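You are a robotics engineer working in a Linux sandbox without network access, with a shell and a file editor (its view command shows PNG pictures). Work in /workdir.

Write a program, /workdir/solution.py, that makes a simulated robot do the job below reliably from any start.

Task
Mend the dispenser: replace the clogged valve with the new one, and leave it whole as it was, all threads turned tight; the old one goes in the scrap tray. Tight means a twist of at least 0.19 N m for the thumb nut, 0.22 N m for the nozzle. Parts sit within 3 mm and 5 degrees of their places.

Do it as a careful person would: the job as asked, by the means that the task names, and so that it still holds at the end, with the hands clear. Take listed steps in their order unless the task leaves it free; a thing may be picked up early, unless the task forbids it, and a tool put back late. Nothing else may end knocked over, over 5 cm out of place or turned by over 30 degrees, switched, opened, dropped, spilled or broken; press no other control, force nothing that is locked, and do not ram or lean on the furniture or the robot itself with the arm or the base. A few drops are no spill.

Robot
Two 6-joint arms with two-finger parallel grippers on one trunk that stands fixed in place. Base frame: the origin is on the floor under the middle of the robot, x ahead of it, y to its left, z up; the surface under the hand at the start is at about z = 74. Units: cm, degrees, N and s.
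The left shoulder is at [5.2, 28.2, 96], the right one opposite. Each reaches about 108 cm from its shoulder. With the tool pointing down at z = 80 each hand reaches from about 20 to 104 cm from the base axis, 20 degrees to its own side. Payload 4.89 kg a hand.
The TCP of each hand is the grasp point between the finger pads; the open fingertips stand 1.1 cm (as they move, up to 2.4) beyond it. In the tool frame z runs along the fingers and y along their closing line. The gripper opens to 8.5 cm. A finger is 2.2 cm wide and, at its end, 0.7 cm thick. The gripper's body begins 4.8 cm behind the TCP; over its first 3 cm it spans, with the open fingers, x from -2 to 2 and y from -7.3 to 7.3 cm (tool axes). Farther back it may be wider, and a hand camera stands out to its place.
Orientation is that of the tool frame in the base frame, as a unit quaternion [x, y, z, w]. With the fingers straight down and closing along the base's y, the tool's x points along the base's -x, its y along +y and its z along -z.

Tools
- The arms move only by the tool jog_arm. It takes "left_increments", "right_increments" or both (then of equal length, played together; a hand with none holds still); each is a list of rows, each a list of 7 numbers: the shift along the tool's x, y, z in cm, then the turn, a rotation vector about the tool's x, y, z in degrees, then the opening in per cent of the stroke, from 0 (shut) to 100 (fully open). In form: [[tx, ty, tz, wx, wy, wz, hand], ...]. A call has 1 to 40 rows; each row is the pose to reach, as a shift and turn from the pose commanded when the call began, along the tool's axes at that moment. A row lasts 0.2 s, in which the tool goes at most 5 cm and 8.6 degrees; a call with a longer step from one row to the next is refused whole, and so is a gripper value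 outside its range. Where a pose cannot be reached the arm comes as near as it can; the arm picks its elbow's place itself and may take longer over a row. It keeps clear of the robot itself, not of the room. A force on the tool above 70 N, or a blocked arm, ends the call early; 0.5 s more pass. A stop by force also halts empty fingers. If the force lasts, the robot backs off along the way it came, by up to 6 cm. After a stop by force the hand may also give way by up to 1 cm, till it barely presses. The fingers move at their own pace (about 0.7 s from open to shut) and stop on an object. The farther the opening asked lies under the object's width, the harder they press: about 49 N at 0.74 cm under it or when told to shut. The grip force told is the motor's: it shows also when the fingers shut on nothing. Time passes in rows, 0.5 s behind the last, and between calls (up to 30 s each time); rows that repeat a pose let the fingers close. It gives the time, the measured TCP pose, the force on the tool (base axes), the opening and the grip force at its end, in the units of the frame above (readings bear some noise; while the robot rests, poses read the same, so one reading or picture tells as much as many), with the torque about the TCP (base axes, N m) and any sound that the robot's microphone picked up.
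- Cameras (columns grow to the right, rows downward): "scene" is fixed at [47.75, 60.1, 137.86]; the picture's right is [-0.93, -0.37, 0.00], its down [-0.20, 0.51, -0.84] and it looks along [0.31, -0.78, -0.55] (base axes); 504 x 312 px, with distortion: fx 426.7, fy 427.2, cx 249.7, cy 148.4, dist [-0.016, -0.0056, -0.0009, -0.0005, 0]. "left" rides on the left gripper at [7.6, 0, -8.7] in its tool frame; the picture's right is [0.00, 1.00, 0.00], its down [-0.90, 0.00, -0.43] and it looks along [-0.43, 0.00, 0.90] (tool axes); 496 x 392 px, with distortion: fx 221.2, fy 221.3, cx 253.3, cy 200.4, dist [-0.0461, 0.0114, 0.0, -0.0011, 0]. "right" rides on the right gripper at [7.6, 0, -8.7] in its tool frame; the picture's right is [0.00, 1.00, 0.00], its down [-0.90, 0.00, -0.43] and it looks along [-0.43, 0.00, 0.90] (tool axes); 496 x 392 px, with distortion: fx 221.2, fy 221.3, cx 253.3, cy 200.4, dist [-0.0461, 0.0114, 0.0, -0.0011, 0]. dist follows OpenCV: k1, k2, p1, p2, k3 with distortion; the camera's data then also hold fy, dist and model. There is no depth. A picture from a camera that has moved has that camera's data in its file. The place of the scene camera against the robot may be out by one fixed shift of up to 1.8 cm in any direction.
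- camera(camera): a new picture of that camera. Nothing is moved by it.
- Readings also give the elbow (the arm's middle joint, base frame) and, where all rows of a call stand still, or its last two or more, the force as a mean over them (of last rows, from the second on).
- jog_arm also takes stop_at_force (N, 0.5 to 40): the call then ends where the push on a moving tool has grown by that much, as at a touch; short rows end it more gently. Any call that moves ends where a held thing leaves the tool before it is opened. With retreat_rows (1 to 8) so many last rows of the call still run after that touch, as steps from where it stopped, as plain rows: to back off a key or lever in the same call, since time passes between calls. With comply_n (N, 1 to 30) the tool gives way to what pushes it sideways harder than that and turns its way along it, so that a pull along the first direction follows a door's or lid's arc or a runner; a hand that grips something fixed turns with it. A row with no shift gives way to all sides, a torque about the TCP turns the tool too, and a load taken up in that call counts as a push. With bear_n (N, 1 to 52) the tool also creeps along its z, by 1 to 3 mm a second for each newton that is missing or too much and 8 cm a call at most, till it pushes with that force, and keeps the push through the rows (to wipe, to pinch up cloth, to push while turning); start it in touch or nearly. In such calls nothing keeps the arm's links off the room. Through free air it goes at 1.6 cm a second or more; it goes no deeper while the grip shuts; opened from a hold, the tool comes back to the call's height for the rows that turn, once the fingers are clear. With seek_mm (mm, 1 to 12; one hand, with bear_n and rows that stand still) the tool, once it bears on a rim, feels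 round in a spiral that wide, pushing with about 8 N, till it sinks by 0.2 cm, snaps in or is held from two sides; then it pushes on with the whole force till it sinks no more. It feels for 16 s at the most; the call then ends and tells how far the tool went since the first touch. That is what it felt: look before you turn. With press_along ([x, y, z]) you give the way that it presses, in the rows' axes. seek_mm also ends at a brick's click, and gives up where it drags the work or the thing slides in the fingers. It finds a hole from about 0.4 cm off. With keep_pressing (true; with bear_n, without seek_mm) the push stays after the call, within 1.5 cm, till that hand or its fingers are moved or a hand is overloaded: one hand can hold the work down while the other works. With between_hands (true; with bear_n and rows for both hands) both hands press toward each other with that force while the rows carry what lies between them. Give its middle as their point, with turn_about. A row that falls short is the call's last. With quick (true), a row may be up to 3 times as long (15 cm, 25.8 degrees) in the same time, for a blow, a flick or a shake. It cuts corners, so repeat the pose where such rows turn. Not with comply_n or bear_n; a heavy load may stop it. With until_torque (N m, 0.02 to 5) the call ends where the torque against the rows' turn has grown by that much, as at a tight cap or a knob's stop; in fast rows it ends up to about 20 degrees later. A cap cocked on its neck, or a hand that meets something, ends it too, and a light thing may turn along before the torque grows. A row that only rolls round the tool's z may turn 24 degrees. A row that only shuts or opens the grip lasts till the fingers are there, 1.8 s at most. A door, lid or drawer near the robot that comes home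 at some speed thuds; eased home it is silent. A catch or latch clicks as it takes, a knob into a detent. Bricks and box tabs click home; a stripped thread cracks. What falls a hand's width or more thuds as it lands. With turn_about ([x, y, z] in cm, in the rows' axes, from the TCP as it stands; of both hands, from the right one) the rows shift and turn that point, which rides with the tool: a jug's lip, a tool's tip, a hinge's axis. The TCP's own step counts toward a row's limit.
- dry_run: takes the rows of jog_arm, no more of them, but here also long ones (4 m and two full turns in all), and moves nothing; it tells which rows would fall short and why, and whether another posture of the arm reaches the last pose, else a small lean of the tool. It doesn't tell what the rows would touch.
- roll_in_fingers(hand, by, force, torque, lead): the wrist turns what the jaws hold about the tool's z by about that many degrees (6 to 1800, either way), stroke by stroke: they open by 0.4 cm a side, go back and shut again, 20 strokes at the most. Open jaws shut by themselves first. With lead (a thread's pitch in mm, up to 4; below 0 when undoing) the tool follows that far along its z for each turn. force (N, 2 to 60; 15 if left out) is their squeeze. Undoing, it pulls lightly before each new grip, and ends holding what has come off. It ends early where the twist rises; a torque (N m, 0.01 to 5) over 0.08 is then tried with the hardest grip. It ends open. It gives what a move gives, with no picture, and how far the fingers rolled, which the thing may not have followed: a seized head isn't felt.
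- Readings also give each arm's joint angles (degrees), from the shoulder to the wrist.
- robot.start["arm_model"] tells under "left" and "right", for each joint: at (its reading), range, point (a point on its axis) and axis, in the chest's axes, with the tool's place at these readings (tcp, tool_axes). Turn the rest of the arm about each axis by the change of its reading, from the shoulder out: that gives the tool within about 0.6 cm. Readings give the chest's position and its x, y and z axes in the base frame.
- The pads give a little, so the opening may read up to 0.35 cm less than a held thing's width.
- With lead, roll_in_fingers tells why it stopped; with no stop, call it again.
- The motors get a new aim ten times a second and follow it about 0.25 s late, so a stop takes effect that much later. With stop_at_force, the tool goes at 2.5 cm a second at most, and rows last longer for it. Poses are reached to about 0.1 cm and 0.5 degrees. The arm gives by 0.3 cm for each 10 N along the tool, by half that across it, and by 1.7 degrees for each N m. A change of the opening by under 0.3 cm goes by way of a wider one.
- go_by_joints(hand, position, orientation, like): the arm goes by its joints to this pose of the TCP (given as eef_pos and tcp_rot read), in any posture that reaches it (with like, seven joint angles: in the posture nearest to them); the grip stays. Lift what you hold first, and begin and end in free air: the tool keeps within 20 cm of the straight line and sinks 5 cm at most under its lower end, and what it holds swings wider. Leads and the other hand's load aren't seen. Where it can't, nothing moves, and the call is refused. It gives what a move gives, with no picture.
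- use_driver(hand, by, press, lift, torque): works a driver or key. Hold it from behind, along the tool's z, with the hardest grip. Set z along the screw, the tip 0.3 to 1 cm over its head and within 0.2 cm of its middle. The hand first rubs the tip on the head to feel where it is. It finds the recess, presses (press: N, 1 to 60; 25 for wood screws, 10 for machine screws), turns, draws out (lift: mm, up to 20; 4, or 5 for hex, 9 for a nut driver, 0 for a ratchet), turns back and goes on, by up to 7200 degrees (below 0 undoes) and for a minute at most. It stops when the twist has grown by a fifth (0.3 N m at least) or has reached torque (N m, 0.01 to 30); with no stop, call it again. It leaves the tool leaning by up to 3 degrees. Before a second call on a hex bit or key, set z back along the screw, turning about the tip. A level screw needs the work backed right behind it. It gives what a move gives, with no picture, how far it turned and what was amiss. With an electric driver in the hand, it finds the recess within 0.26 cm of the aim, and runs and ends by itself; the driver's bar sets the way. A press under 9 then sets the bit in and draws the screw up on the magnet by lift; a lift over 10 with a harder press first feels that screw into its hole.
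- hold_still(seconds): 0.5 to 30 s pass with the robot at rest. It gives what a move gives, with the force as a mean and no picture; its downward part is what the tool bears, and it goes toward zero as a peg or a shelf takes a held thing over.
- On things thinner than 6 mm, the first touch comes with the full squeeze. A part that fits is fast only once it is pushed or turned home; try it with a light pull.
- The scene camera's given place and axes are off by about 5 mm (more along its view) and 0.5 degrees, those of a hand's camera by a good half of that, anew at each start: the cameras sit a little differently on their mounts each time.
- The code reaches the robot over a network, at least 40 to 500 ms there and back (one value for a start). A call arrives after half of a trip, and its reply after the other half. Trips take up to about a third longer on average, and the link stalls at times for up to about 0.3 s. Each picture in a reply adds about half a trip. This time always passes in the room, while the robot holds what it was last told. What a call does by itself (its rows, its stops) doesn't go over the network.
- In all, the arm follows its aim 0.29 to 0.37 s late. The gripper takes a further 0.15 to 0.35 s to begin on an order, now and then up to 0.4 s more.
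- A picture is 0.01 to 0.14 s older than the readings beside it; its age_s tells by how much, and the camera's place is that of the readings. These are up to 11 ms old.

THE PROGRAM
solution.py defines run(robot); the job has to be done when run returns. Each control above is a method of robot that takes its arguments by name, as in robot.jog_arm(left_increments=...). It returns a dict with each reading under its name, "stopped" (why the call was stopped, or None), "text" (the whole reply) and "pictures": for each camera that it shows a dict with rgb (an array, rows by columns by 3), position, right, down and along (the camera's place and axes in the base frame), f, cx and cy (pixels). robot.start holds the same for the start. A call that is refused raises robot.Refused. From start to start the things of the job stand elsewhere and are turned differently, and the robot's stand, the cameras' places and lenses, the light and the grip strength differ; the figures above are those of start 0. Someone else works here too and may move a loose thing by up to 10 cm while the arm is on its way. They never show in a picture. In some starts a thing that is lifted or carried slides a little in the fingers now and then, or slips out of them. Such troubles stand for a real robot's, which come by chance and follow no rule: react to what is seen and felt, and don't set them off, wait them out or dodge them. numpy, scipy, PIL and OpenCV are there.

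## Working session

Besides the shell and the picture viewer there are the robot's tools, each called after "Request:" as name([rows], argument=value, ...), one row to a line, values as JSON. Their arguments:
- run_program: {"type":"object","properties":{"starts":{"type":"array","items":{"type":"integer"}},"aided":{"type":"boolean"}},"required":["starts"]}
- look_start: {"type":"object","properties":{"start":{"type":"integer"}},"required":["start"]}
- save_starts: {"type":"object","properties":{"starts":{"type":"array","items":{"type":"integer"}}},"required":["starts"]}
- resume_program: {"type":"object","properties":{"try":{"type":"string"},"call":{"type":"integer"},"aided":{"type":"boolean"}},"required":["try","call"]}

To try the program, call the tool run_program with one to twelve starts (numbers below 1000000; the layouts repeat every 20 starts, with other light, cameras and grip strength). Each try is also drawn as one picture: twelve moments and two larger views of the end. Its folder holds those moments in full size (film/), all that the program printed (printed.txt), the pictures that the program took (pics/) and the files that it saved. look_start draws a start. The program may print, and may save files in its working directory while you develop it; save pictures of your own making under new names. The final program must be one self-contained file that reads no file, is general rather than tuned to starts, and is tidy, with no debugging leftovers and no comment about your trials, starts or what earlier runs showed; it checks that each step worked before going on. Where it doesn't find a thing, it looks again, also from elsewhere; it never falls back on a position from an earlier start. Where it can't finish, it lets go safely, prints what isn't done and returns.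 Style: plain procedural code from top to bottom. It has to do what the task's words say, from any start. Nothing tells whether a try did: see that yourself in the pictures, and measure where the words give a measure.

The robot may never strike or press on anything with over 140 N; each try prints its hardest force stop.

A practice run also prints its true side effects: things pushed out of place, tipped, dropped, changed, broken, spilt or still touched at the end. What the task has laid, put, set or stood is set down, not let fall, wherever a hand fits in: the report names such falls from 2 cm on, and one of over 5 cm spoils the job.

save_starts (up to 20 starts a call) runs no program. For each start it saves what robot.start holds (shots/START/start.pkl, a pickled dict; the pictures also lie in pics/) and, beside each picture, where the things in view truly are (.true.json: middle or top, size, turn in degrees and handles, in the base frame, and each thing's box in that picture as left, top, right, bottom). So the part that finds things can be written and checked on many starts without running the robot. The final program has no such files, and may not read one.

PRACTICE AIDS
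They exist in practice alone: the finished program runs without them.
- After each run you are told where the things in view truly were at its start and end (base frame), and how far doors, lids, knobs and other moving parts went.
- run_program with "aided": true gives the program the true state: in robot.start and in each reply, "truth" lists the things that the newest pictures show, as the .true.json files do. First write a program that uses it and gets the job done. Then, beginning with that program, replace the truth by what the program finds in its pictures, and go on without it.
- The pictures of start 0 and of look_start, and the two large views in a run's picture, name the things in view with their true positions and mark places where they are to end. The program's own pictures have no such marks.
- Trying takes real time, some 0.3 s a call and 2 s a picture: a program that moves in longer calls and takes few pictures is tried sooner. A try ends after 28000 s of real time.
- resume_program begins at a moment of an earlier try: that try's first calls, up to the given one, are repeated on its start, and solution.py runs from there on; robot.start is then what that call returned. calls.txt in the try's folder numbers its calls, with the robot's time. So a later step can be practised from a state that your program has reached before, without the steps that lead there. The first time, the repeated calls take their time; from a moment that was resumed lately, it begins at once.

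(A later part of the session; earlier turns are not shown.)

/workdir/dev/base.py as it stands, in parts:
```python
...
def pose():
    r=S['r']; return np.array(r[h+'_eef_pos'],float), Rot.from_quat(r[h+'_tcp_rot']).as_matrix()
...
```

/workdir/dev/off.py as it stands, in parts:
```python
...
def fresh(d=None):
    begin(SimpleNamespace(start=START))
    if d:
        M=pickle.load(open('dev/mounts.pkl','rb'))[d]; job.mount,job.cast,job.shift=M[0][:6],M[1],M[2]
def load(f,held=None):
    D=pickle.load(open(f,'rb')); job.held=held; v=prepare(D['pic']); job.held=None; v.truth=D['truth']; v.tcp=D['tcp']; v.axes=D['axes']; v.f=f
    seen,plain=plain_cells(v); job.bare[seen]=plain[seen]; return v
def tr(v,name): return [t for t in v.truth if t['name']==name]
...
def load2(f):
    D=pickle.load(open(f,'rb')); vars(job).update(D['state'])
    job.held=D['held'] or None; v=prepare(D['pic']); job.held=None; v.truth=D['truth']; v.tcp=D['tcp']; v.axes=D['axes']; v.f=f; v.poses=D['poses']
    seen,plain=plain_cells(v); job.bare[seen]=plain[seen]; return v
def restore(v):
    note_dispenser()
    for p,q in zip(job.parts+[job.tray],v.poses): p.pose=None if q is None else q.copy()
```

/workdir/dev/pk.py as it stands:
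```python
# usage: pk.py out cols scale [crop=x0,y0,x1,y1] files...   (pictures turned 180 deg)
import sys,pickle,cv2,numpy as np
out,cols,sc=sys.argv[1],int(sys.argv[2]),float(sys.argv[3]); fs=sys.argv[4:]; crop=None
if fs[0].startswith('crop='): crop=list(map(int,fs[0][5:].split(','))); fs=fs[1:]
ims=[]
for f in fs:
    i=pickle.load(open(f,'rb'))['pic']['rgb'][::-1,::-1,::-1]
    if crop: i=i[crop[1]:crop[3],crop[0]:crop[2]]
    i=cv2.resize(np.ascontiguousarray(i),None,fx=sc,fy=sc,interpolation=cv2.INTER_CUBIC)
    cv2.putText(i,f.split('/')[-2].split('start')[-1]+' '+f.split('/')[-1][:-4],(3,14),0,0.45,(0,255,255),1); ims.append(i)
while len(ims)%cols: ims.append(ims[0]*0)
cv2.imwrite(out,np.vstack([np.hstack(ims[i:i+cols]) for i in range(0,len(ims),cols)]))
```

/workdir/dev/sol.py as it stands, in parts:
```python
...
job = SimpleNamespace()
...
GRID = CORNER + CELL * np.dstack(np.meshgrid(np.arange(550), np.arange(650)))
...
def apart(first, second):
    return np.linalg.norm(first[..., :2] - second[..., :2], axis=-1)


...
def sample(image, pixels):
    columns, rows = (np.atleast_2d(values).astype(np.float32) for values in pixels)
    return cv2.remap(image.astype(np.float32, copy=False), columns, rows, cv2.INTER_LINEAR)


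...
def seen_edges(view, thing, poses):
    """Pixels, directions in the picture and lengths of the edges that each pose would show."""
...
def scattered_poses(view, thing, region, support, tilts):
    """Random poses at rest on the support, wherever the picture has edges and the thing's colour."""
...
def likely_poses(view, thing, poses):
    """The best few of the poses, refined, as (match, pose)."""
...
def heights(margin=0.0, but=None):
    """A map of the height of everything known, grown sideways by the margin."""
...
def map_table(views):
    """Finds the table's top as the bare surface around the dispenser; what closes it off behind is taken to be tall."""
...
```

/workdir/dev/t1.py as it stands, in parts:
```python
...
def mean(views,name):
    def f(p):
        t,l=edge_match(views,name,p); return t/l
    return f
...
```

View /tmp/m.png

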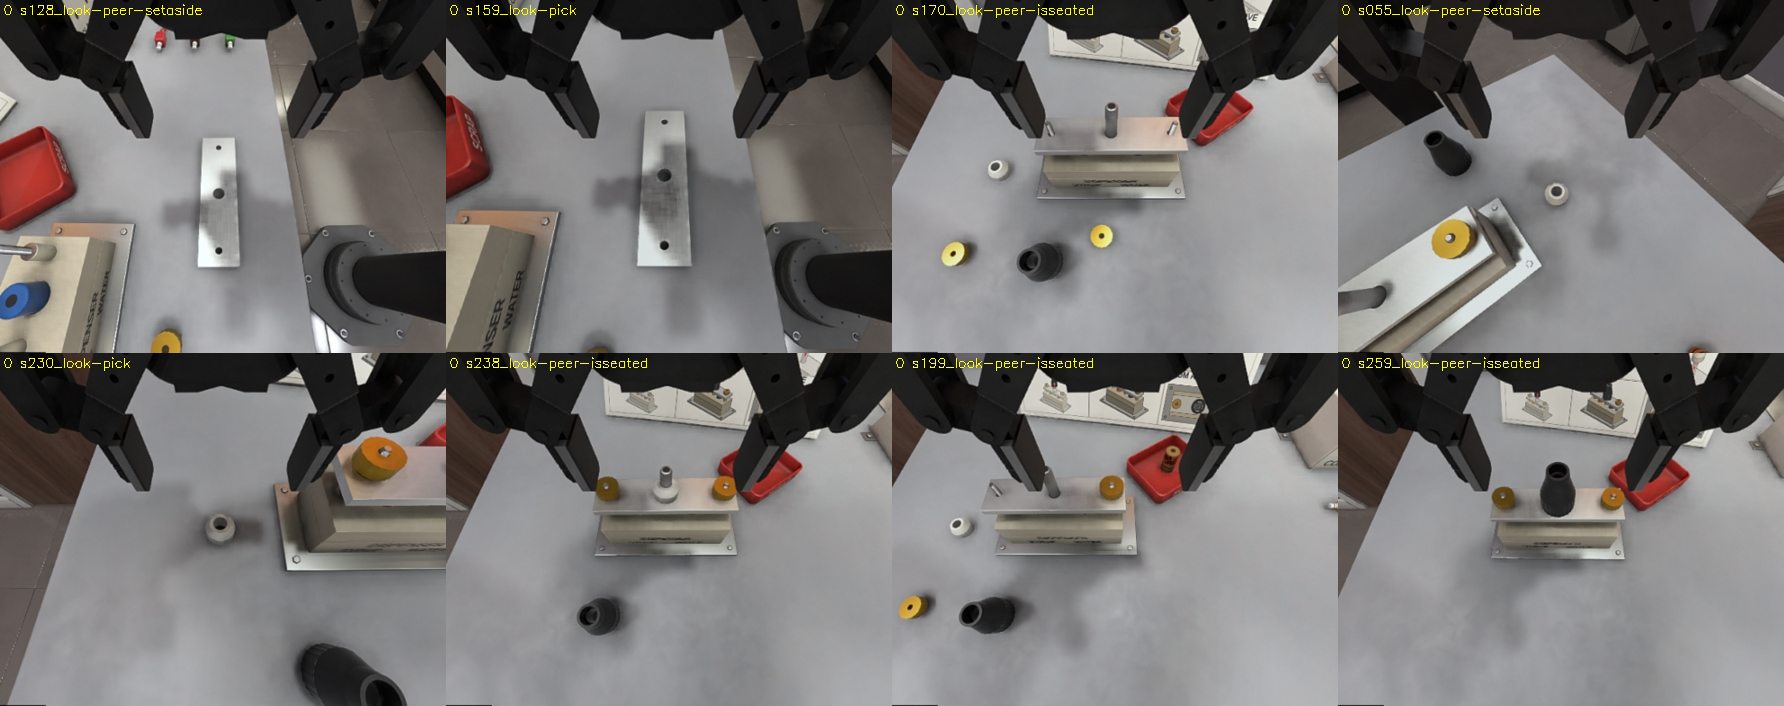

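```bash
cd /workdir; awk '/SEATED True thumb nut/{c++} c==1' runs/019_start1/log.txt | cut -c1-200 | head -45; echo; awk '/SEATED True clamp/{c++} c==1' runs/019_start1/log.txt | cut -c1-200 | head -36; tail -5 runs/019_start1/calls.txt | cut -c1-300; cat runs/019_start1/printed.txt
```

```text
   SEATED True thumb nut | thumb nut [73.0, -1.4, 83.1] y37.0 t0
   GRIP thumb nut [68.35 30.9  76.7  -0.41  0.  ] open 4.2 down 0 True
200 travel<pick 627.6 [68.2  30.86 83.56] y-0 l-0 j7 -2 F [0.5, -0.1, 0.0] g 8.47   
201 PIC look<pick
   CONFIRM True thumb nut [ 68.34  30.89  74.76 151.9    0.  ] | thumb nut [68.3, 30.9, 74.7] y78.0 t0
   GRIP thumb nut [68.34 30.89 76.7  -0.41  0.  ] open 4.2 down 0 True
202 travel<pick 630.0 [68.24 30.85 83.14] y-0 l-0 j7 -2 F [-0.1, 0.0, 0.4] g 4.16   
203 feel<pick 633.8 [68.16 30.85 76.66] y-0 l-0 j7 -3 F [0.0, -0.8, 0.5] g 4.16   
204 set_fingers<pick 636.0 [68.16 30.85 76.68] y-0 l-0 j7 -3 F [0.0, -0.8, 0.1] g 2.52   
205 travel<fit 639.5 [73.06 11.4  87.89] y-0 l-0 j7 14 F [0.0, 1.5, -0.8] g 2.52   INHAND [-0.14  0.   -0.05] t1
206 feel<fit 641.5 [72.91 11.41 86.7 ] y-0 l-0 j7 14 F [0.1, 0.5, 0.1] g 2.52 STOP row 7 : the force on the tool changed by as m  INHAND [-0.19 -0.   -0.04] t1
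207 fit 645.1 [72.84 11.41 85.62] y-0 l0 j7 14 F [-0.6, 0.2, 0.2] g 2.52 STOP row 2 : it sank and bears again, or is held f ['the left tool went since the first touch: [-0.1, 0.0, -1.09]'] INHAND [-0.
208 fit 646.1 [72.85 11.4  85.84] y-0 l0 j7 14 F [0.0, -0.7, -0.3] g 2.52   INHAND [-0.15 -0.   -0.1 ] t0
209 feel<fit 647.5 [72.85 11.4  85.61] y-0 l0 j7 14 F [0.6, -0.1, 1.5] g 2.52 STOP row 4 : the force on the tool changed by as m  INHAND [-0.15 -0.   -0.03] t0
210 start_thread<fit 649.6 [73.1  11.35 85.74] y-208 l0 j7 166 F [8.4, -2.1, -1.4] g 2.52   INHAND [-0.13  0.01 -0.  ] t0
211 start_thread<fit 650.6 [73.1  11.35 85.74] y-208 l0 j7 166 F [7.8, -3.7, 0.5] g 2.52   INHAND [-0.13  0.01 -0.  ] t0
212 turn<start_thread<fit 654.4 [73.15 11.41 85.56] y-180 l0 j7 -166 F [10.2, -2.7, -1.1] g 2.52   INHAND [-0.16  0.01 -0.08] t0
213 start_thread<fit 655.4 [73.15 11.41 85.56] y-180 l0 j7 -166 F [10.5, -1.5, 0.7] g 2.52   INHAND [-0.16  0.01 -0.08] t0
214 comes_free<start_thread<fit 657.2 [73.15 11.41 85.56] y-180 l0 j7 -166 F [12.1, -1.7, -5.2] g 2.52   INHAND [-0.16  0.01 -0.08] t0
215 regrip<tighten<fit 664.1 [72.88 11.46 85.29] y-208 l-0 j7 166 F [1.1, 2.9, 0.0] g 2.47   
216 turn<tighten<fit 667.9 [72.88 11.4  85.2 ] y-180 l-0 j7 -166 F [-0.5, 0.7, 1.0] g 2.47   
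217 regrip<tighten<fit 674.7 [72.89 11.46 85.37] y-208 l0 j7 166 F [3.7, 2.0, -0.1] g 2.51   
218 turn<tighten<fit 678.4 [72.9  11.4  85.27] y-180 l-0 j7 -166 F [-1.4, -1.1, -0.1] g 2.51   
219 regrip<tighten<fit 685.6 [72.9  11.44 85.28] y-208 l-0 j7 166 F [1.1, 3.3, 0.7] g 2.54   
220 turn<tighten<fit 689.4 [72.93 11.38 85.2 ] y-180 l-0 j7 -166 F [1.5, 2.5, 0.1] g 2.51   
221 regrip<tighten<fit 696.2 [72.89 11.47 85.33] y-208 l-0 j7 166 F [0.2, -0.5, 0.3] g 2.55   
222 turn<tighten<fit 699.9 [72.9  11.39 85.23] y-180 l0 j7 -166 F [4.0, 0.8, 0.6] g 2.54   
223 regrip<tighten<fit 706.9 [72.92 11.45 85.31] y-208 l-0 j7 166 F [2.7, 2.9, -0.6] g 2.55   
224 turn<tighten<fit 710.7 [72.94 11.41 85.23] y-180 l-0 j7 -166 F [4.4, 0.0, 0.3] g 2.51   
225 regrip<tighten<fit 717.5 [72.86 11.46 85.27] y-208 l0 j7 166 F [0.0, -1.1, 0.6] g 2.57   
226 turn<tighten<fit 720.6 [72.99 11.39 85.23] y-95 l0 j7 -80 F [2.2, 1.2, 1.3] g 2.53 STOP row 13 : the torque grew by the amount asked;  
227 regrip<tighten<fit 723.6 [72.98 11.31 85.22] y-90 l-0 j7 -76 F [2.6, -1.6, -0.5] g 2.53   
228 turn<tighten<fit 728.8 [72.97 11.35 85.22] y-102 l-0 j7 -88 F [-1.0, -0.1, 1.7] g 2.53 STOP row 10 : the torque grew by the amount asked;  
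   TIGHT thumb nut [73.0, 11.4, 83.1] y154.0 t0
229 set_fingers<fit 730.6 [72.97 11.35 85.22] y-101 l-0 j7 -88 F [1.5, 0.1, -0.3] g 3.72   
230 travel<peer<is_seated 735.3 [68.23 11.3  92.1 ] y0 l-0 j7 15 F [0.6, 0.2, -0.7] g 8.5   
231 PIC look<peer<is_seated

   SEATED True clamp plate | clamp plate [73.0, 4.9, 82.0] y-90.0 t0
   GRIP thumb nut [ 64.02 -17.31  76.7   -0.41   0.  ] open 4.2 down 0 True
171 travel<pick 517.9 [ 63.88 -17.23  83.67] y-0 l0 j7 36 F [-0.6, -0.4, -0.4] g 8.52   
172 PIC look<pick
   CONFIRM True thumb nut [ 64.03 -17.33  74.76 127.8    0.  ] | thumb nut [64.0, -17.3, 74.7] y58.0 t0
   GRIP thumb nut [ 64.03 -17.33  76.7   -0.41   0.  ] open 4.2 down 0 True
173 travel<pick 520.9 [ 64.02 -17.26  83.3 ] y-0 l0 j7 36 F [-0.1, -0.7, -0.4] g 4.18   
174 feel<pick 524.7 [ 64.04 -17.34  76.75] y-0 l0 j7 36 F [0.1, 0.1, 0.4] g 4.18   
175 set_fingers<pick 526.6 [ 64.04 -17.34  76.74] y-0 l0 j7 36 F [-0.8, 0.6, -0.5] g 2.62   
176 travel<fit 530.2 [72.97 -1.46 87.88] y-0 l0 j7 23 F [-0.4, 0.4, -0.8] g 2.62   INHAND [ 0.07 -0.04  0.04] t1
177 feel<fit 532.9 [73.04 -1.39 85.73] y-0 l-0 j7 23 F [0.3, 0.5, 1.4] g 2.62 STOP row 10 : the force on the tool changed by as   INHAND [ 0.04 -0.01  0.09] t0
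178 start_thread<fit 535.3 [73.03 -1.41 85.72] y-218 l0 j7 166 F [-0.3, -0.1, 0.4] g 2.55   INHAND [-0.03  0.02  0.08] t0
179 start_thread<fit 536.3 [73.03 -1.41 85.72] y-217 l0 j7 166 F [0.4, -0.2, 2.6] g 2.55   INHAND [-0.03  0.01  0.08] t0
180 turn<start_thread<fit 540.1 [73.03 -1.4  85.65] y-189 l0 j7 -165 F [0.1, 2.6, 3.0] g 2.55   INHAND [-0.03  0.01  0.01] t0
181 start_thread<fit 541.0 [73.02 -1.4  85.65] y-189 l0 j7 -166 F [0.8, 3.1, 2.5] g 2.55   INHAND [-0.03  0.    0.01] t0
182 comes_free<start_thread<fit 542.8 [73.03 -1.39 85.65] y-189 l0 j7 -165 F [-1.0, 0.8, -5.1] g 2.55   INHAND [-0.04  0.01  0.01] t0
183 regrip<tighten<fit 550.4 [73.05 -1.44 85.26] y-217 l-0 j7 166 F [-0.8, 0.9, -0.2] g 2.55   
184 turn<tighten<fit 554.2 [73.03 -1.42 85.17] y-189 l0 j7 -166 F [-0.5, 0.8, 1.2] g 2.55   
185 regrip<tighten<fit 561.1 [73.11 -1.45 85.24] y-217 l-0 j7 166 F [0.2, 0.7, -0.1] g 2.55   
186 turn<tighten<fit 564.9 [73.09 -1.42 85.13] y-189 l0 j7 -166 F [3.3, 0.9, 0.9] g 2.55   
187 regrip<tighten<fit 572.1 [73.04 -1.41 85.28] y-217 l0 j7 166 F [0.6, 3.2, 0.5] g 2.6   
188 turn<tighten<fit 575.8 [73.04 -1.4  85.19] y-190 l0 j7 -166 F [0.5, 2.3, -0.1] g 2.6   
189 regrip<tighten<fit 582.1 [73.03 -1.45 85.28] y-217 l0 j7 166 F [0.3, 0.6, 2.6] g 2.6   
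190 turn<tighten<fit 585.9 [73.06 -1.42 85.21] y-189 l0 j7 -166 F [1.0, 2.0, 0.0] g 2.6   
191 regrip<tighten<fit 592.2 [72.99 -1.4  85.27] y-217 l0 j7 166 F [0.0, 2.1, 0.6] g 2.6   
192 turn<tighten<fit 596.0 [73.01 -1.4  85.19] y-189 l0 j7 -166 F [-0.3, -0.7, 2.7] g 2.6   
193 regrip<tighten<fit 603.0 [73.03 -1.42 85.27] y-217 l-0 j7 166 F [-0.5, -0.1, 0.1] g 2.6   
194 turn<tighten<fit 605.6 [73.05 -1.44 85.23] y-39 l-0 j7 -16 F [2.9, -3.2, 0.0] g 2.57 STOP row 10 : the torque grew by the amount asked;  
195 regrip<tighten<fit 608.8 [72.96 -1.38 85.22] y-37 l-0 j7 -14 F [0.7, 0.8, 0.7] g 2.57   
196 turn<tighten<fit 617.3 [72.98 -1.36 85.22] y-69 l-0 j7 -46 F [0.9, -0.7, 0.3] g 2.55 STOP row 24 : the torque grew by the amount asked;  
   TIGHT thumb nut [73.0, -1.4, 83.1] y37.0 t0
197 set_fingers<fit 619.1 [72.98 -1.36 85.21] y-68 l-0 j7 -45 F [0.0, 0.2, 0.1] g 3.84   
198 travel<peer<is_seated 623.0 [68.02 -1.29 92.27] y0 l0 j7 25 F [-0.2, -0.4, -0.4] g 8.47   
199 PIC look<peer<is_seated
   SEATED True thumb nut | thumb nut [73.0, -1.4, 83.1] y37.0 t0
   GRIP thumb nut [68.35 30.9  76.7  -0.41  0.  ] open 4.2 down 0 True
260 818.3 s jog_arm
261 822.4 s jog_arm
262 822.5 s camera
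263 824.6 s jog_arm
264 825.9 s jog_arm
The valve is replaced, and the dispenser is whole and tight.
```

```bash
cd /workdir; for s in 14 17 5 3; do echo == $s; grep -E "PIC|IDENT|LIKELY|CONFIRM|MISHAP|TOPPLE|PROPOSED" runs/019_start$s/log.txt | awk '/TOPPLE diffuser/{c++} c>=1' | cut -c1-190 | head -24; done
```

```text
== 14
   TOPPLE diffuser
86 PIC look<pick<topple
   CONFIRM True diffuser [ 52.63 -12.54  74.93  28.46   0.  ] | diffuser [52.6, -12.6, 74.9] y-90.0 t0
95 PIC look<peer<search
   LIKELY diffuser 1.08[  59   -4   76 -178  112] 0.91[  59   -1   76 -179  112] 0.89[ 60  -6  81 175 112]
   PROPOSED 3 none right ['diffuser [51.0, -27.2, 75.4] y130.0 t90']
97 PIC look<peer<examine
99 PIC look<peer<examine
   IDENT diffuser [ 50.98 -27.23  75.54 220.05  89.7 ] 0.89 | diffuser [51.0, -27.2, 75.4] y130.0 t90
101 PIC look<pick
   CONFIRM False diffuser [ 50.98 -27.23  75.54 220.05  89.7 ] | diffuser [51.0, -27.2, 75.4] y130.0 t90
   MISHAP it is not where it was
104 PIC look<peer<search
   LIKELY diffuser 1.07[ 60  -3  81 176 112] 1.06[  59   -4   76 -179  112] 0.95[ 57  -4  75 179 112]
   PROPOSED 3 none right ['diffuser [51.0, -27.2, 75.4] y130.0 t90']
106 PIC look<peer<examine
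108 PIC look<peer<examine
   IDENT diffuser [ 51.01 -27.26  75.46 219.55  89.64] 0.87 | diffuser [51.0, -27.2, 75.4] y130.0 t90
110 PIC look<pick
   CONFIRM False diffuser [ 51.01 -27.26  75.46 219.55  89.64] | diffuser [51.0, -27.2, 75.4] y130.0 t90
   MISHAP it is not where it was
113 PIC look<peer<search
   LIKELY diffuser 1.07[ 60  -3  81 176 112] 1.00[  59   -3   76 -178  112] 0.88[ 60  -6  81 178 112]
   PROPOSED 3 none right ['diffuser [51.0, -27.2, 75.4] y130.0 t90']
== 17
   TOPPLE diffuser
86 PIC look<pick<topple
   CONFIRM True diffuser [58.72 18.99 74.94 37.56  0.  ] | diffuser [58.6, 18.9, 74.9] y-91.0 t0
95 PIC look<peer<search
   LIKELY diffuser 0.91[ 53  26  75 -93  90] 0.83[ 53  28  75 -75 180] 0.82[  63   23   75 -102   90]
   PROPOSED 3 some right ['diffuser [53.4, 27.8, 75.4] y-1.0 t90']
97 PIC look<peer<examine
99 PIC look<peer<examine
   IDENT diffuser [53.45 27.83 75.42 89.78 89.2 ] 0.82 | diffuser [53.4, 27.8, 75.4] y-1.0 t90
   TOPPLE diffuser
101 PIC look<pick<topple
   CONFIRM True diffuser [53.41 27.92 75.42 90.76 89.2 ] | diffuser [53.4, 27.8, 75.4] y-1.0 t90
110 PIC look<peer<search
   LIKELY diffuser 1.42[ 57  19  75 -70 180] 0.90[ 65  12  81 179 112] 0.90[ 71  35  75 -83 112]
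   PROPOSED 3 first right ['diffuser [57.3, 19.1, 74.9] y-150.0 t180']
112 PIC look<peer<examine
114 PIC look<peer<examine
   IDENT diffuser [ 57.31  19.08  75.   -70.15 180.  ] 1.37 | diffuser [57.3, 19.1, 74.9] y-150.0 t180
116 PIC look<pick
   CONFIRM True diffuser [ 57.31  19.04  75.   -70.15 180.  ] | diffuser [57.3, 19.1, 74.9] y-150.0 t180
124 PIC look<peer<search
   LIKELY diffuser 1.05[ 53  29  75 -83  90] 0.80[  63   23   75 -104   90] 0.79[64 29 75 86 90]
   PROPOSED 3 first right ['diffuser [53.0, 28.5, 75.4] y0.0 t90']
126 PIC look<peer<examine
== 5
   TOPPLE diffuser
101 PIC look<pick<topple
   CONFIRM True diffuser [67.46 10.83 74.94 41.58  0.  ] | diffuser [67.4, 10.8, 74.9] y-90.0 t0
110 PIC look<peer<search
   LIKELY diffuser 0.93[ 67  23  75 -93  90] 0.80[ 76  27  75 -80  90] 0.77[  67   25   75 -128    0]
   PROPOSED 3 some right ['diffuser [66.8, 25.2, 75.4] y-3.0 t90']
112 PIC look<peer<examine
114 PIC look<peer<examine
   IDENT diffuser [66.78 25.23 75.42 88.17 88.5 ] 0.79 | diffuser [66.8, 25.2, 75.4] y-3.0 t90
   TOPPLE diffuser
116 PIC look<pick<topple
   CONFIRM True diffuser [66.71 25.26 75.42 88.74 88.5 ] | diffuser [66.8, 25.2, 75.4] y-3.0 t90
125 PIC look<peer<search
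   LIKELY diffuser 1.43[  62   34   75 -129  180] 1.04[ 95  42  75 -75  90] 0.82[ 93  42  75 -76  90]
   PROPOSED 3 first right ['diffuser [61.9, 34.2, 74.9] y31.0 t180']
127 PIC look<peer<examine
129 PIC look<peer<examine
   IDENT diffuser [  61.9    34.25   74.98 -128.75  180.  ] 1.43 | diffuser [61.9, 34.2, 74.9] y31.0 t180
131 PIC look<pick
   CONFIRM True diffuser [  61.91   34.21   74.98 -128.75  180.  ] | diffuser [61.9, 34.2, 74.9] y31.0 t180
139 PIC look<peer<search
   LIKELY diffuser 0.79[ 65  23  75 158   0] 0.76[ 75  33  75 116  90] 0.71[80 19 76 89 90]
   PROPOSED 3 first right ['diffuser [65.0, 22.7, 75.4] y-5.0 t90']
141 PIC look<peer<examine
== 3
   TOPPLE diffuser
86 PIC look<pick<topple
   CONFIRM True diffuser [64.07 14.32 74.93 35.03  0.  ] | diffuser [64.0, 14.3, 74.9] y-90.0 t0
95 PIC look<peer<search
   LIKELY diffuser 1.06[ 59  21  75 -96  90] 1.01[90 27 77 94 90] 0.98[ 89  25  78 -86  90]
   PROPOSED 3 none right ['diffuser [58.9, 22.6, 75.4] y-6.0 t90']
97 PIC look<peer<examine
99 PIC look<peer<examine
   IDENT diffuser [58.92 22.61 75.38 85.3  88.28] 0.83 | diffuser [58.9, 22.6, 75.4] y-6.0 t90
   TOPPLE diffuser
101 PIC look<pick<topple
   CONFIRM True diffuser [58.91 22.64 75.38 84.95 88.28] | diffuser [58.9, 22.6, 75.4] y-6.0 t90
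110 PIC look<peer<search
   LIKELY diffuser 1.54[ 69  24  75 -75 180] 1.00[  72   -8   76 -180  112] 0.94[79  2 75 35 90]
   PROPOSED 3 first right ['diffuser [69.4, 23.6, 74.9] y12.0 t180']
112 PIC look<peer<examine
114 PIC look<peer<examine
   IDENT diffuser [ 69.34  23.66  75.01 -74.99 180.  ] 1.51 | diffuser [69.4, 23.6, 74.9] y12.0 t180
116 PIC look<pick
   CONFIRM True diffuser [ 69.35  23.62  75.01 -74.99 180.  ] | diffuser [69.4, 23.6, 74.9] y12.0 t180
124 PIC look<peer<search
   LIKELY diffuser 1.05[ 75  30  75 -87 112] 0.87[ 80  19  75 -85  90] 0.87[64 19 75 81 90]
   PROPOSED 3 none right ['diffuser [63.6, 16.6, 75.4] y169.0 t90']
126 PIC look<peer<examine
```

```bash
cd /workdir; python3 dev/pk.py /tmp/m.png 4 0.95 runs/019_start14/s095* runs/019_start14/s097* runs/019_start14/s099* runs/019_start14/s101* runs/019_start5/s110* runs/019_start5/s112* runs/019_start5/s114* runs/019_start5/s139* runs/019_start3/s095* runs/019_start3/s097* runs/019_start3/s124* runs/019_start3/s126*
```

```text
(no output)
```

View /tmp/m.png

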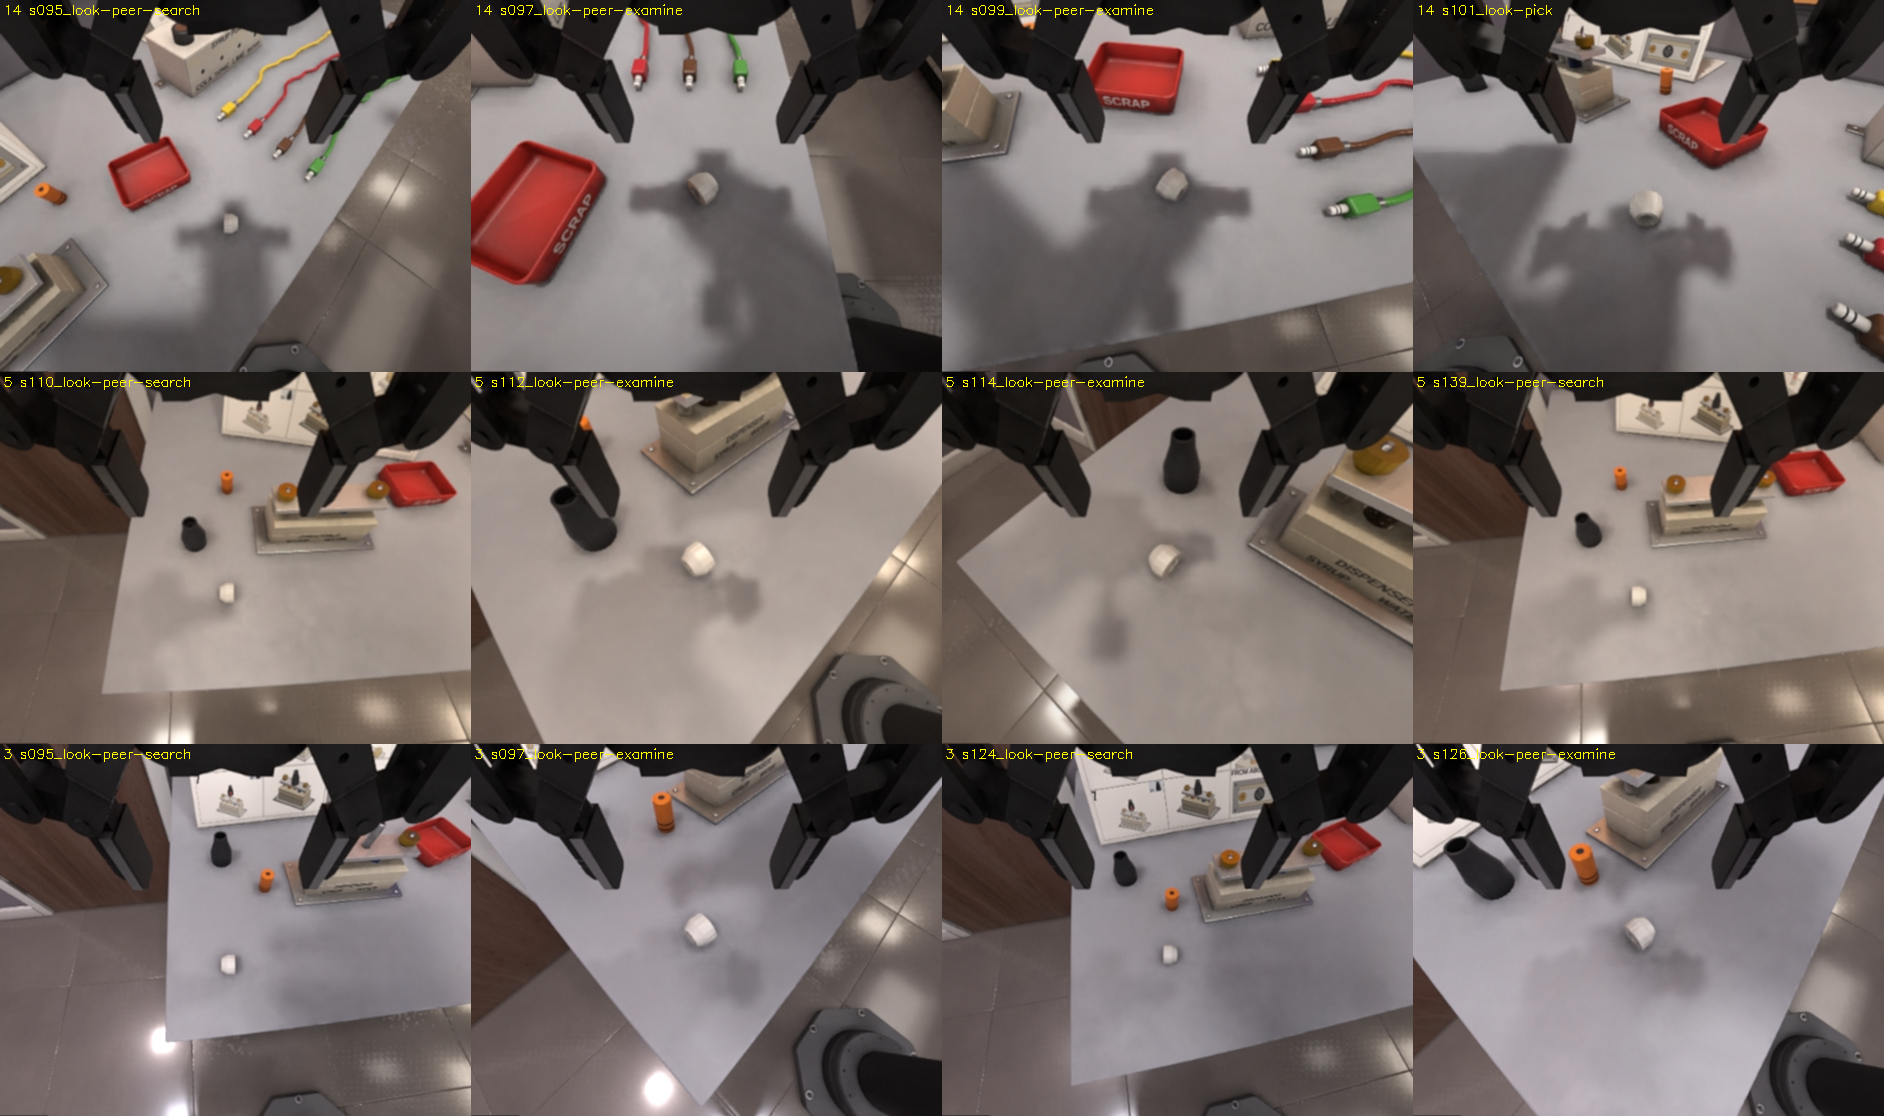

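```bash
cd /workdir; cat > dev/o4.py <<'EOF'
# recall of proposals in search views
from off import *
import importlib
MODE=sys.argv[1]
def edge_match(views, thing, poses, soft=False):
    total = length = visible = 0
    for view in views:
        pixels, du, dv, weight = seen_edges(view, thing, poses)
        square = du * du + dv * dv + 1e-9
        c, s = (dv * dv - du * du) / square, -2 * du * dv / square
        found = sample(view.soft_edges if soft else view.edges, pixels)
        lobes = np.maximum(0, np.stack([c, s, -c, -s])) ** 2 * (weight * np.sqrt(square))
        total = total + (lobes * (found[..., 0] * c + found[..., 1] * s)).sum(2)
        length = length + lobes.sum(2)
        visible = visible + (lobes * found[..., 2]).sum(2)
    length = np.maximum(visible, 0.8 * length)
    overall = total.sum(0) / length.sum(0)
    each = (total + 0.03 * total.sum(0)) / (length + 0.03 * length.sum(0))
    if MODE=='old': return overall
    if MODE=='mean': return each.mean(0)
    if MODE=='min': return each.min(0)
    if MODE=='half': return (each.mean(0)+each.min(0))/2
sol.edge_match=edge_match
res={}
for d in sorted(glob.glob('runs/019_start*')):
    fresh(); fs=sorted(glob.glob(d+'/s*.pkl')); vs=[load2(f) for f in fs if 'survey' in f]
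    c=pickle.load(open(fs[len(vs)+1],'rb'))['state']; job.centre,job.heading=c['centre'],c['heading']
    if d.endswith('t7'): continue
    map_table(vs); seenp=set()
    for f in fs:
        if 'peer-search' not in f: continue
        v=load2(f); restore(v)
        for k,th in enumerate(job.parts+[job.tray]):
            if th.pose is None and (k!=5 or job.new_valve.pose is not None and job.plate.pose[2]<76): break
        else: continue
        others=[p.pose for p in job.parts if p is not th and p.name==th.name and p.pose is not None]
        T=[t for t in tr(v,th.name) if all(apart(np.array(t['centre']),o)>1 for o in others)]
        if not T: continue
        t=T[0]; key=(th.name,tuple(np.round(t['centre']).tolist()))
        if key in seenp: continue
        seenp.add(key)
        region=(job.inland>0)&(job.backdrop<4)&(apart(GRID,job.centre)<37)
        t0=time.time()
        poses=scattered_poses(v,th,region,heights(but=th),th.rests)
        for o in others: poses=poses[np.linalg.norm(poses[:,:3]-o[:3],axis=1)>1.8]
        L=likely_poses(v,th,poses)
        good=[(i,val,p) for i,(val,p) in enumerate(L) if np.linalg.norm(p[:3]-t['centre'])<1.5]; bad=[(val,p) for val,p in L if np.linalg.norm(p[:3]-t['centre'])>=1.5]
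        print(d[-7:],f.split('/')[-1][:4],'%-13s t%3d'%(th.name,t['tilt']),'rank %d %.2f t%3d'%(good[0][0],good[0][1],good[0][2][4]) if good else 'MISSED         ','| false %.2f %s'%(bad[0][0],bad[0][1].round()) if bad else '','%.1fs'%(time.time()-t0),flush=True)
EOF
(python3 dev/o4.py old > /tmp/old.txt 2>&1 &); python3 dev/o4.py half > /tmp/half.txt 2>&1; sleep 5; paste <(cut -c1-64 /tmp/old.txt) <(cut -c33-120 /tmp/half.txt) | sort -k3,4
```

```text
_start0 s143 clogged valve t  0 rank 0 1.22 t  0 | false 0.36 [ 	rank 0 1.19 t  0 | false 0.27 [ 96. -18.  78.  76.  90.] 0.9s
_start1 s143 clogged valve t  0 rank 0 1.19 t  0 | false 0.40 [ 	rank 0 1.14 t  0 | false 0.45 [88. -8. 75. 85. 90.] 0.9s
_start9 s144 clogged valve t  0 rank 0 1.33 t  0 | false 0.57 [ 	rank 0 1.29 t  0 | false 0.66 [  78.    5.   75. -137.   90.] 0.9s
start12 s143 clogged valve t  0 rank 0 1.26 t  0 | false 0.65 [ 	rank 0 1.19 t  0 | false 0.60 [ 59. -20.  75.  72.  90.] 0.5s
start18 s143 clogged valve t  0 rank 0 1.25 t  0 | false 0.64 [8	rank 0 1.23 t  0 | false 0.41 [96. -3. 79. 86. 90.] 0.9s
start19 s144 clogged valve t  0 rank 0 1.21 t  0 | false 0.85 [ 	rank 0 1.20 t  0 | false 0.60 [79. 19. 75. 62. 90.] 1.3s
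_start3 s095 diffuser      t 90 rank 5 0.87 t180 | false 1.06 [ 	rank 0 0.76 t180 | false 0.74 [ 85.  22.  75.   4. 112.] 3.7s
_start3 s124 diffuser      t 90 rank 3 0.86 t180 | false 0.98 [ 	rank 0 0.76 t180 | false 0.55 [ 80.  19.  75. -87.  90.] 4.0s
_start3 s138 diffuser      t  0 rank 0 1.17 t180 | false 0.91 [ 	rank 0 1.14 t180 | false 0.67 [85. 21. 75. -2. 90.] 4.3s
_start5 s110 diffuser      t 90 rank 2 0.77 t  0 | false 0.93 [ 	rank 1 0.69 t  0 | false 0.72 [ 79.  31.  75.  14. 112.] 4.9s
_start5 s139 diffuser      t 90 rank 0 0.79 t  0 | false 0.76 [ 	rank 0 0.74 t180 | false 0.44 [ 81.  19.  76.   7. 112.] 4.0s
_start5 s153 diffuser      t  0 rank 0 1.14 t180 | false 0.88 [ 	rank 0 1.09 t180 | false 0.71 [ 80.  30.  75. -10. 112.] 3.6s
start14 s095 diffuser      t 90 rank 4 0.76 t  0 | false 1.08 [ 	rank 0 0.71 t  0 | false 0.48 [ 59.   1.  76. 145.  90.] 3.6s
start14 s182 diffuser      t  0 rank 0 1.14 t180 | false 0.99 [ 	rank 0 1.08 t180 | false 0.56 [ 62.   9.  76. 157.  90.] 3.6s
start16 s095 diffuser      t  0 rank 0 1.07 t  0 | false 0.90 [ 	rank 0 1.03 t  0 | false 0.43 [ 39. -14.  75.  84. 112.] 4.0s
start17 s095 diffuser      t 90 rank 1 0.83 t180 | false 0.91 [ 	rank 0 0.71 t  0 | false 0.69 [ 67.  25.  75.  -8. 112.] 3.5s
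start17 s137 diffuser      t 90 rank 4 0.71 t  0 | false 0.85 [ 	rank 1 0.68 t  0 | false 0.70 [ 67.  27.  75.  14. 112.] 4.2s
_start3 s110 diffuser      t180 rank 0 1.54 t180 | false 1.00 [ 	rank 0 1.53 t180 | false 0.74 [ 83.  21.  75.  -7. 112.] 4.1s
_start5 s125 diffuser      t180 rank 0 1.43 t180 | false 0.95 [ 	rank 0 1.41 t180 | false 0.74 [ 80.  30.  75. -10. 112.] 4.1s
start17 s110 diffuser      t180 rank 0 1.42 t180 | false 0.87 [ 	rank 0 1.41 t180 | false 0.70 [ 67.  27.  75.  17. 112.] 4.3s
_start3 s275 new valve     t 90 rank 0 1.31 t 90  0.6s	rank 0 1.23 t 90 | false 0.31 [67. 21. 76. 76.  0.] 0.9s
_start3 s290 new valve     t180 rank 0 1.12 t  0 | false 0.50 [ 	rank 0 1.09 t  0  0.6s
_start3 s304 new valve     t 90 rank 0 1.27 t 90  0.8s	rank 0 1.21 t 90  0.7s
_start3 s318 new valve     t  0 rank 0 1.30 t  0  0.6s	rank 0 1.29 t  0  0.4s
_start3 s071 nozzle        t  0 rank 0 1.21 t  0 | false 1.01 [ 	rank 0 1.16 t  0 | false 0.87 [  75.    9.   76. -182.  101.] 4.1s
_start5 s086 nozzle        t  0 rank 0 1.19 t  0 | false 0.50 [ 	rank 0 1.16 t  0 | false 0.46 [ 77.  31.  76.  54. 101.] 4.3s
start14 s071 nozzle        t  0 rank 0 1.08 t  0 | false 0.40 [ 	rank 0 1.04 t  0 | false 0.36 [  62.    8.   76. -169.  101.] 3.1s
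start16 s071 nozzle        t  0 rank 0 1.30 t  0 | false 0.53 [ 	rank 0 1.25 t  0 | false 0.46 [ 64.  16.  76.  41. 101.] 3.6s
start17 s071 nozzle        t  0 rank 0 1.25 t  0 | false 0.59 [ 	rank 0 1.22 t  0 | false 0.50 [ 65.  25.  76. -27. 101.] 4.0s
start14 s057 nozzle        t104 rank 0 1.00 t101 | false 0.84 [ 	rank 0 0.88 t101 | false 0.49 [ 63.   8.  76. 198. 101.] 3.5s
start17 s057 nozzle        t104 rank 0 1.01 t101 | false 0.83 [ 	rank 0 0.87 t101 | false 0.45 [ 55.  29.  76.  -3. 101.] 4.1s
_start3 s057 nozzle        t105 rank 0 1.07 t101 | false 0.88 [ 	rank 0 0.94 t101 | false 0.48 [ 61.  17.  76. -10. 101.] 3.4s
_start5 s072 nozzle        t105 rank 0 1.02 t101 | false 0.67 [ 	rank 0 0.85 t101 | false 0.62 [ 65.  32.  77. -73. 180.] 4.7s
start16 s057 nozzle        t105 rank 0 1.10 t101 | false 0.91 [ 	rank 0 0.95 t101 | false 0.57 [ 51.  16.  76. 172. 101.] 3.1s
_start3 s185 thumb nut     t 90 rank 0 0.78 t 42 | false 0.71 [ 	rank 0 0.75 t 42 | false 0.57 [ 77. -17.  75. 102.  42.] 1.8s
_start3 s198 thumb nut     t 90 rank 0 0.77 t 42 | false 0.77 [ 	rank 0 0.75 t 42 | false 0.70 [ 77. -17.  75. 118.  42.] 1.3s
_start3 s212 thumb nut     t  0 rank 0 1.42 t  0 | false 0.19 [6	rank 0 1.41 t  0  1.0s
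_start3 s260 thumb nut     t  0 rank 0 1.30 t  0 | false 0.22 [ 	rank 0 1.28 t  0  0.8s
_start5 s200 thumb nut     t 90 rank 0 0.75 t  0  0.6s	rank 0 0.71 t  0  0.5s
_start9 s177 thumb nut     t180 rank 0 0.66 t 42 | false 0.55 [ 	rank 1 0.59 t 42 | false 0.60 [ 93. -16.  79. -35.  90.] 0.4s
_start9 s233 thumb nut     t180 rank 0 1.04 t 42 | false 0.78 [ 	rank 0 0.99 t 42 | false 0.74 [ 71.  -8.  75. 166.  42.] 2.1s
_start9 s371 thumb nut     t 90 rank 1 0.71 t 42 | false 1.34 [5	rank 1 0.63 t 42 | false 1.15 [  58.   11.   76. -108.   42.] 1.1s
_start9 s423 thumb nut     t 90 rank 4 0.68 t 42 | false 1.08 [ 	rank 3 0.65 t 42 | false 1.06 [  67.   -7.   85. -136.   42.] 2.5s
start14 s229 thumb nut     t 90 rank 0 0.78 t 42  0.6s	rank 0 0.73 t  0  0.5s
start16 s142 thumb nut     t 90 rank 0 0.74 t 42  0.6s	rank 0 0.70 t 42  0.6s
start16 s156 thumb nut     t  0 rank 0 1.44 t  0  1.2s	rank 0 1.43 t  0  1.1s
```

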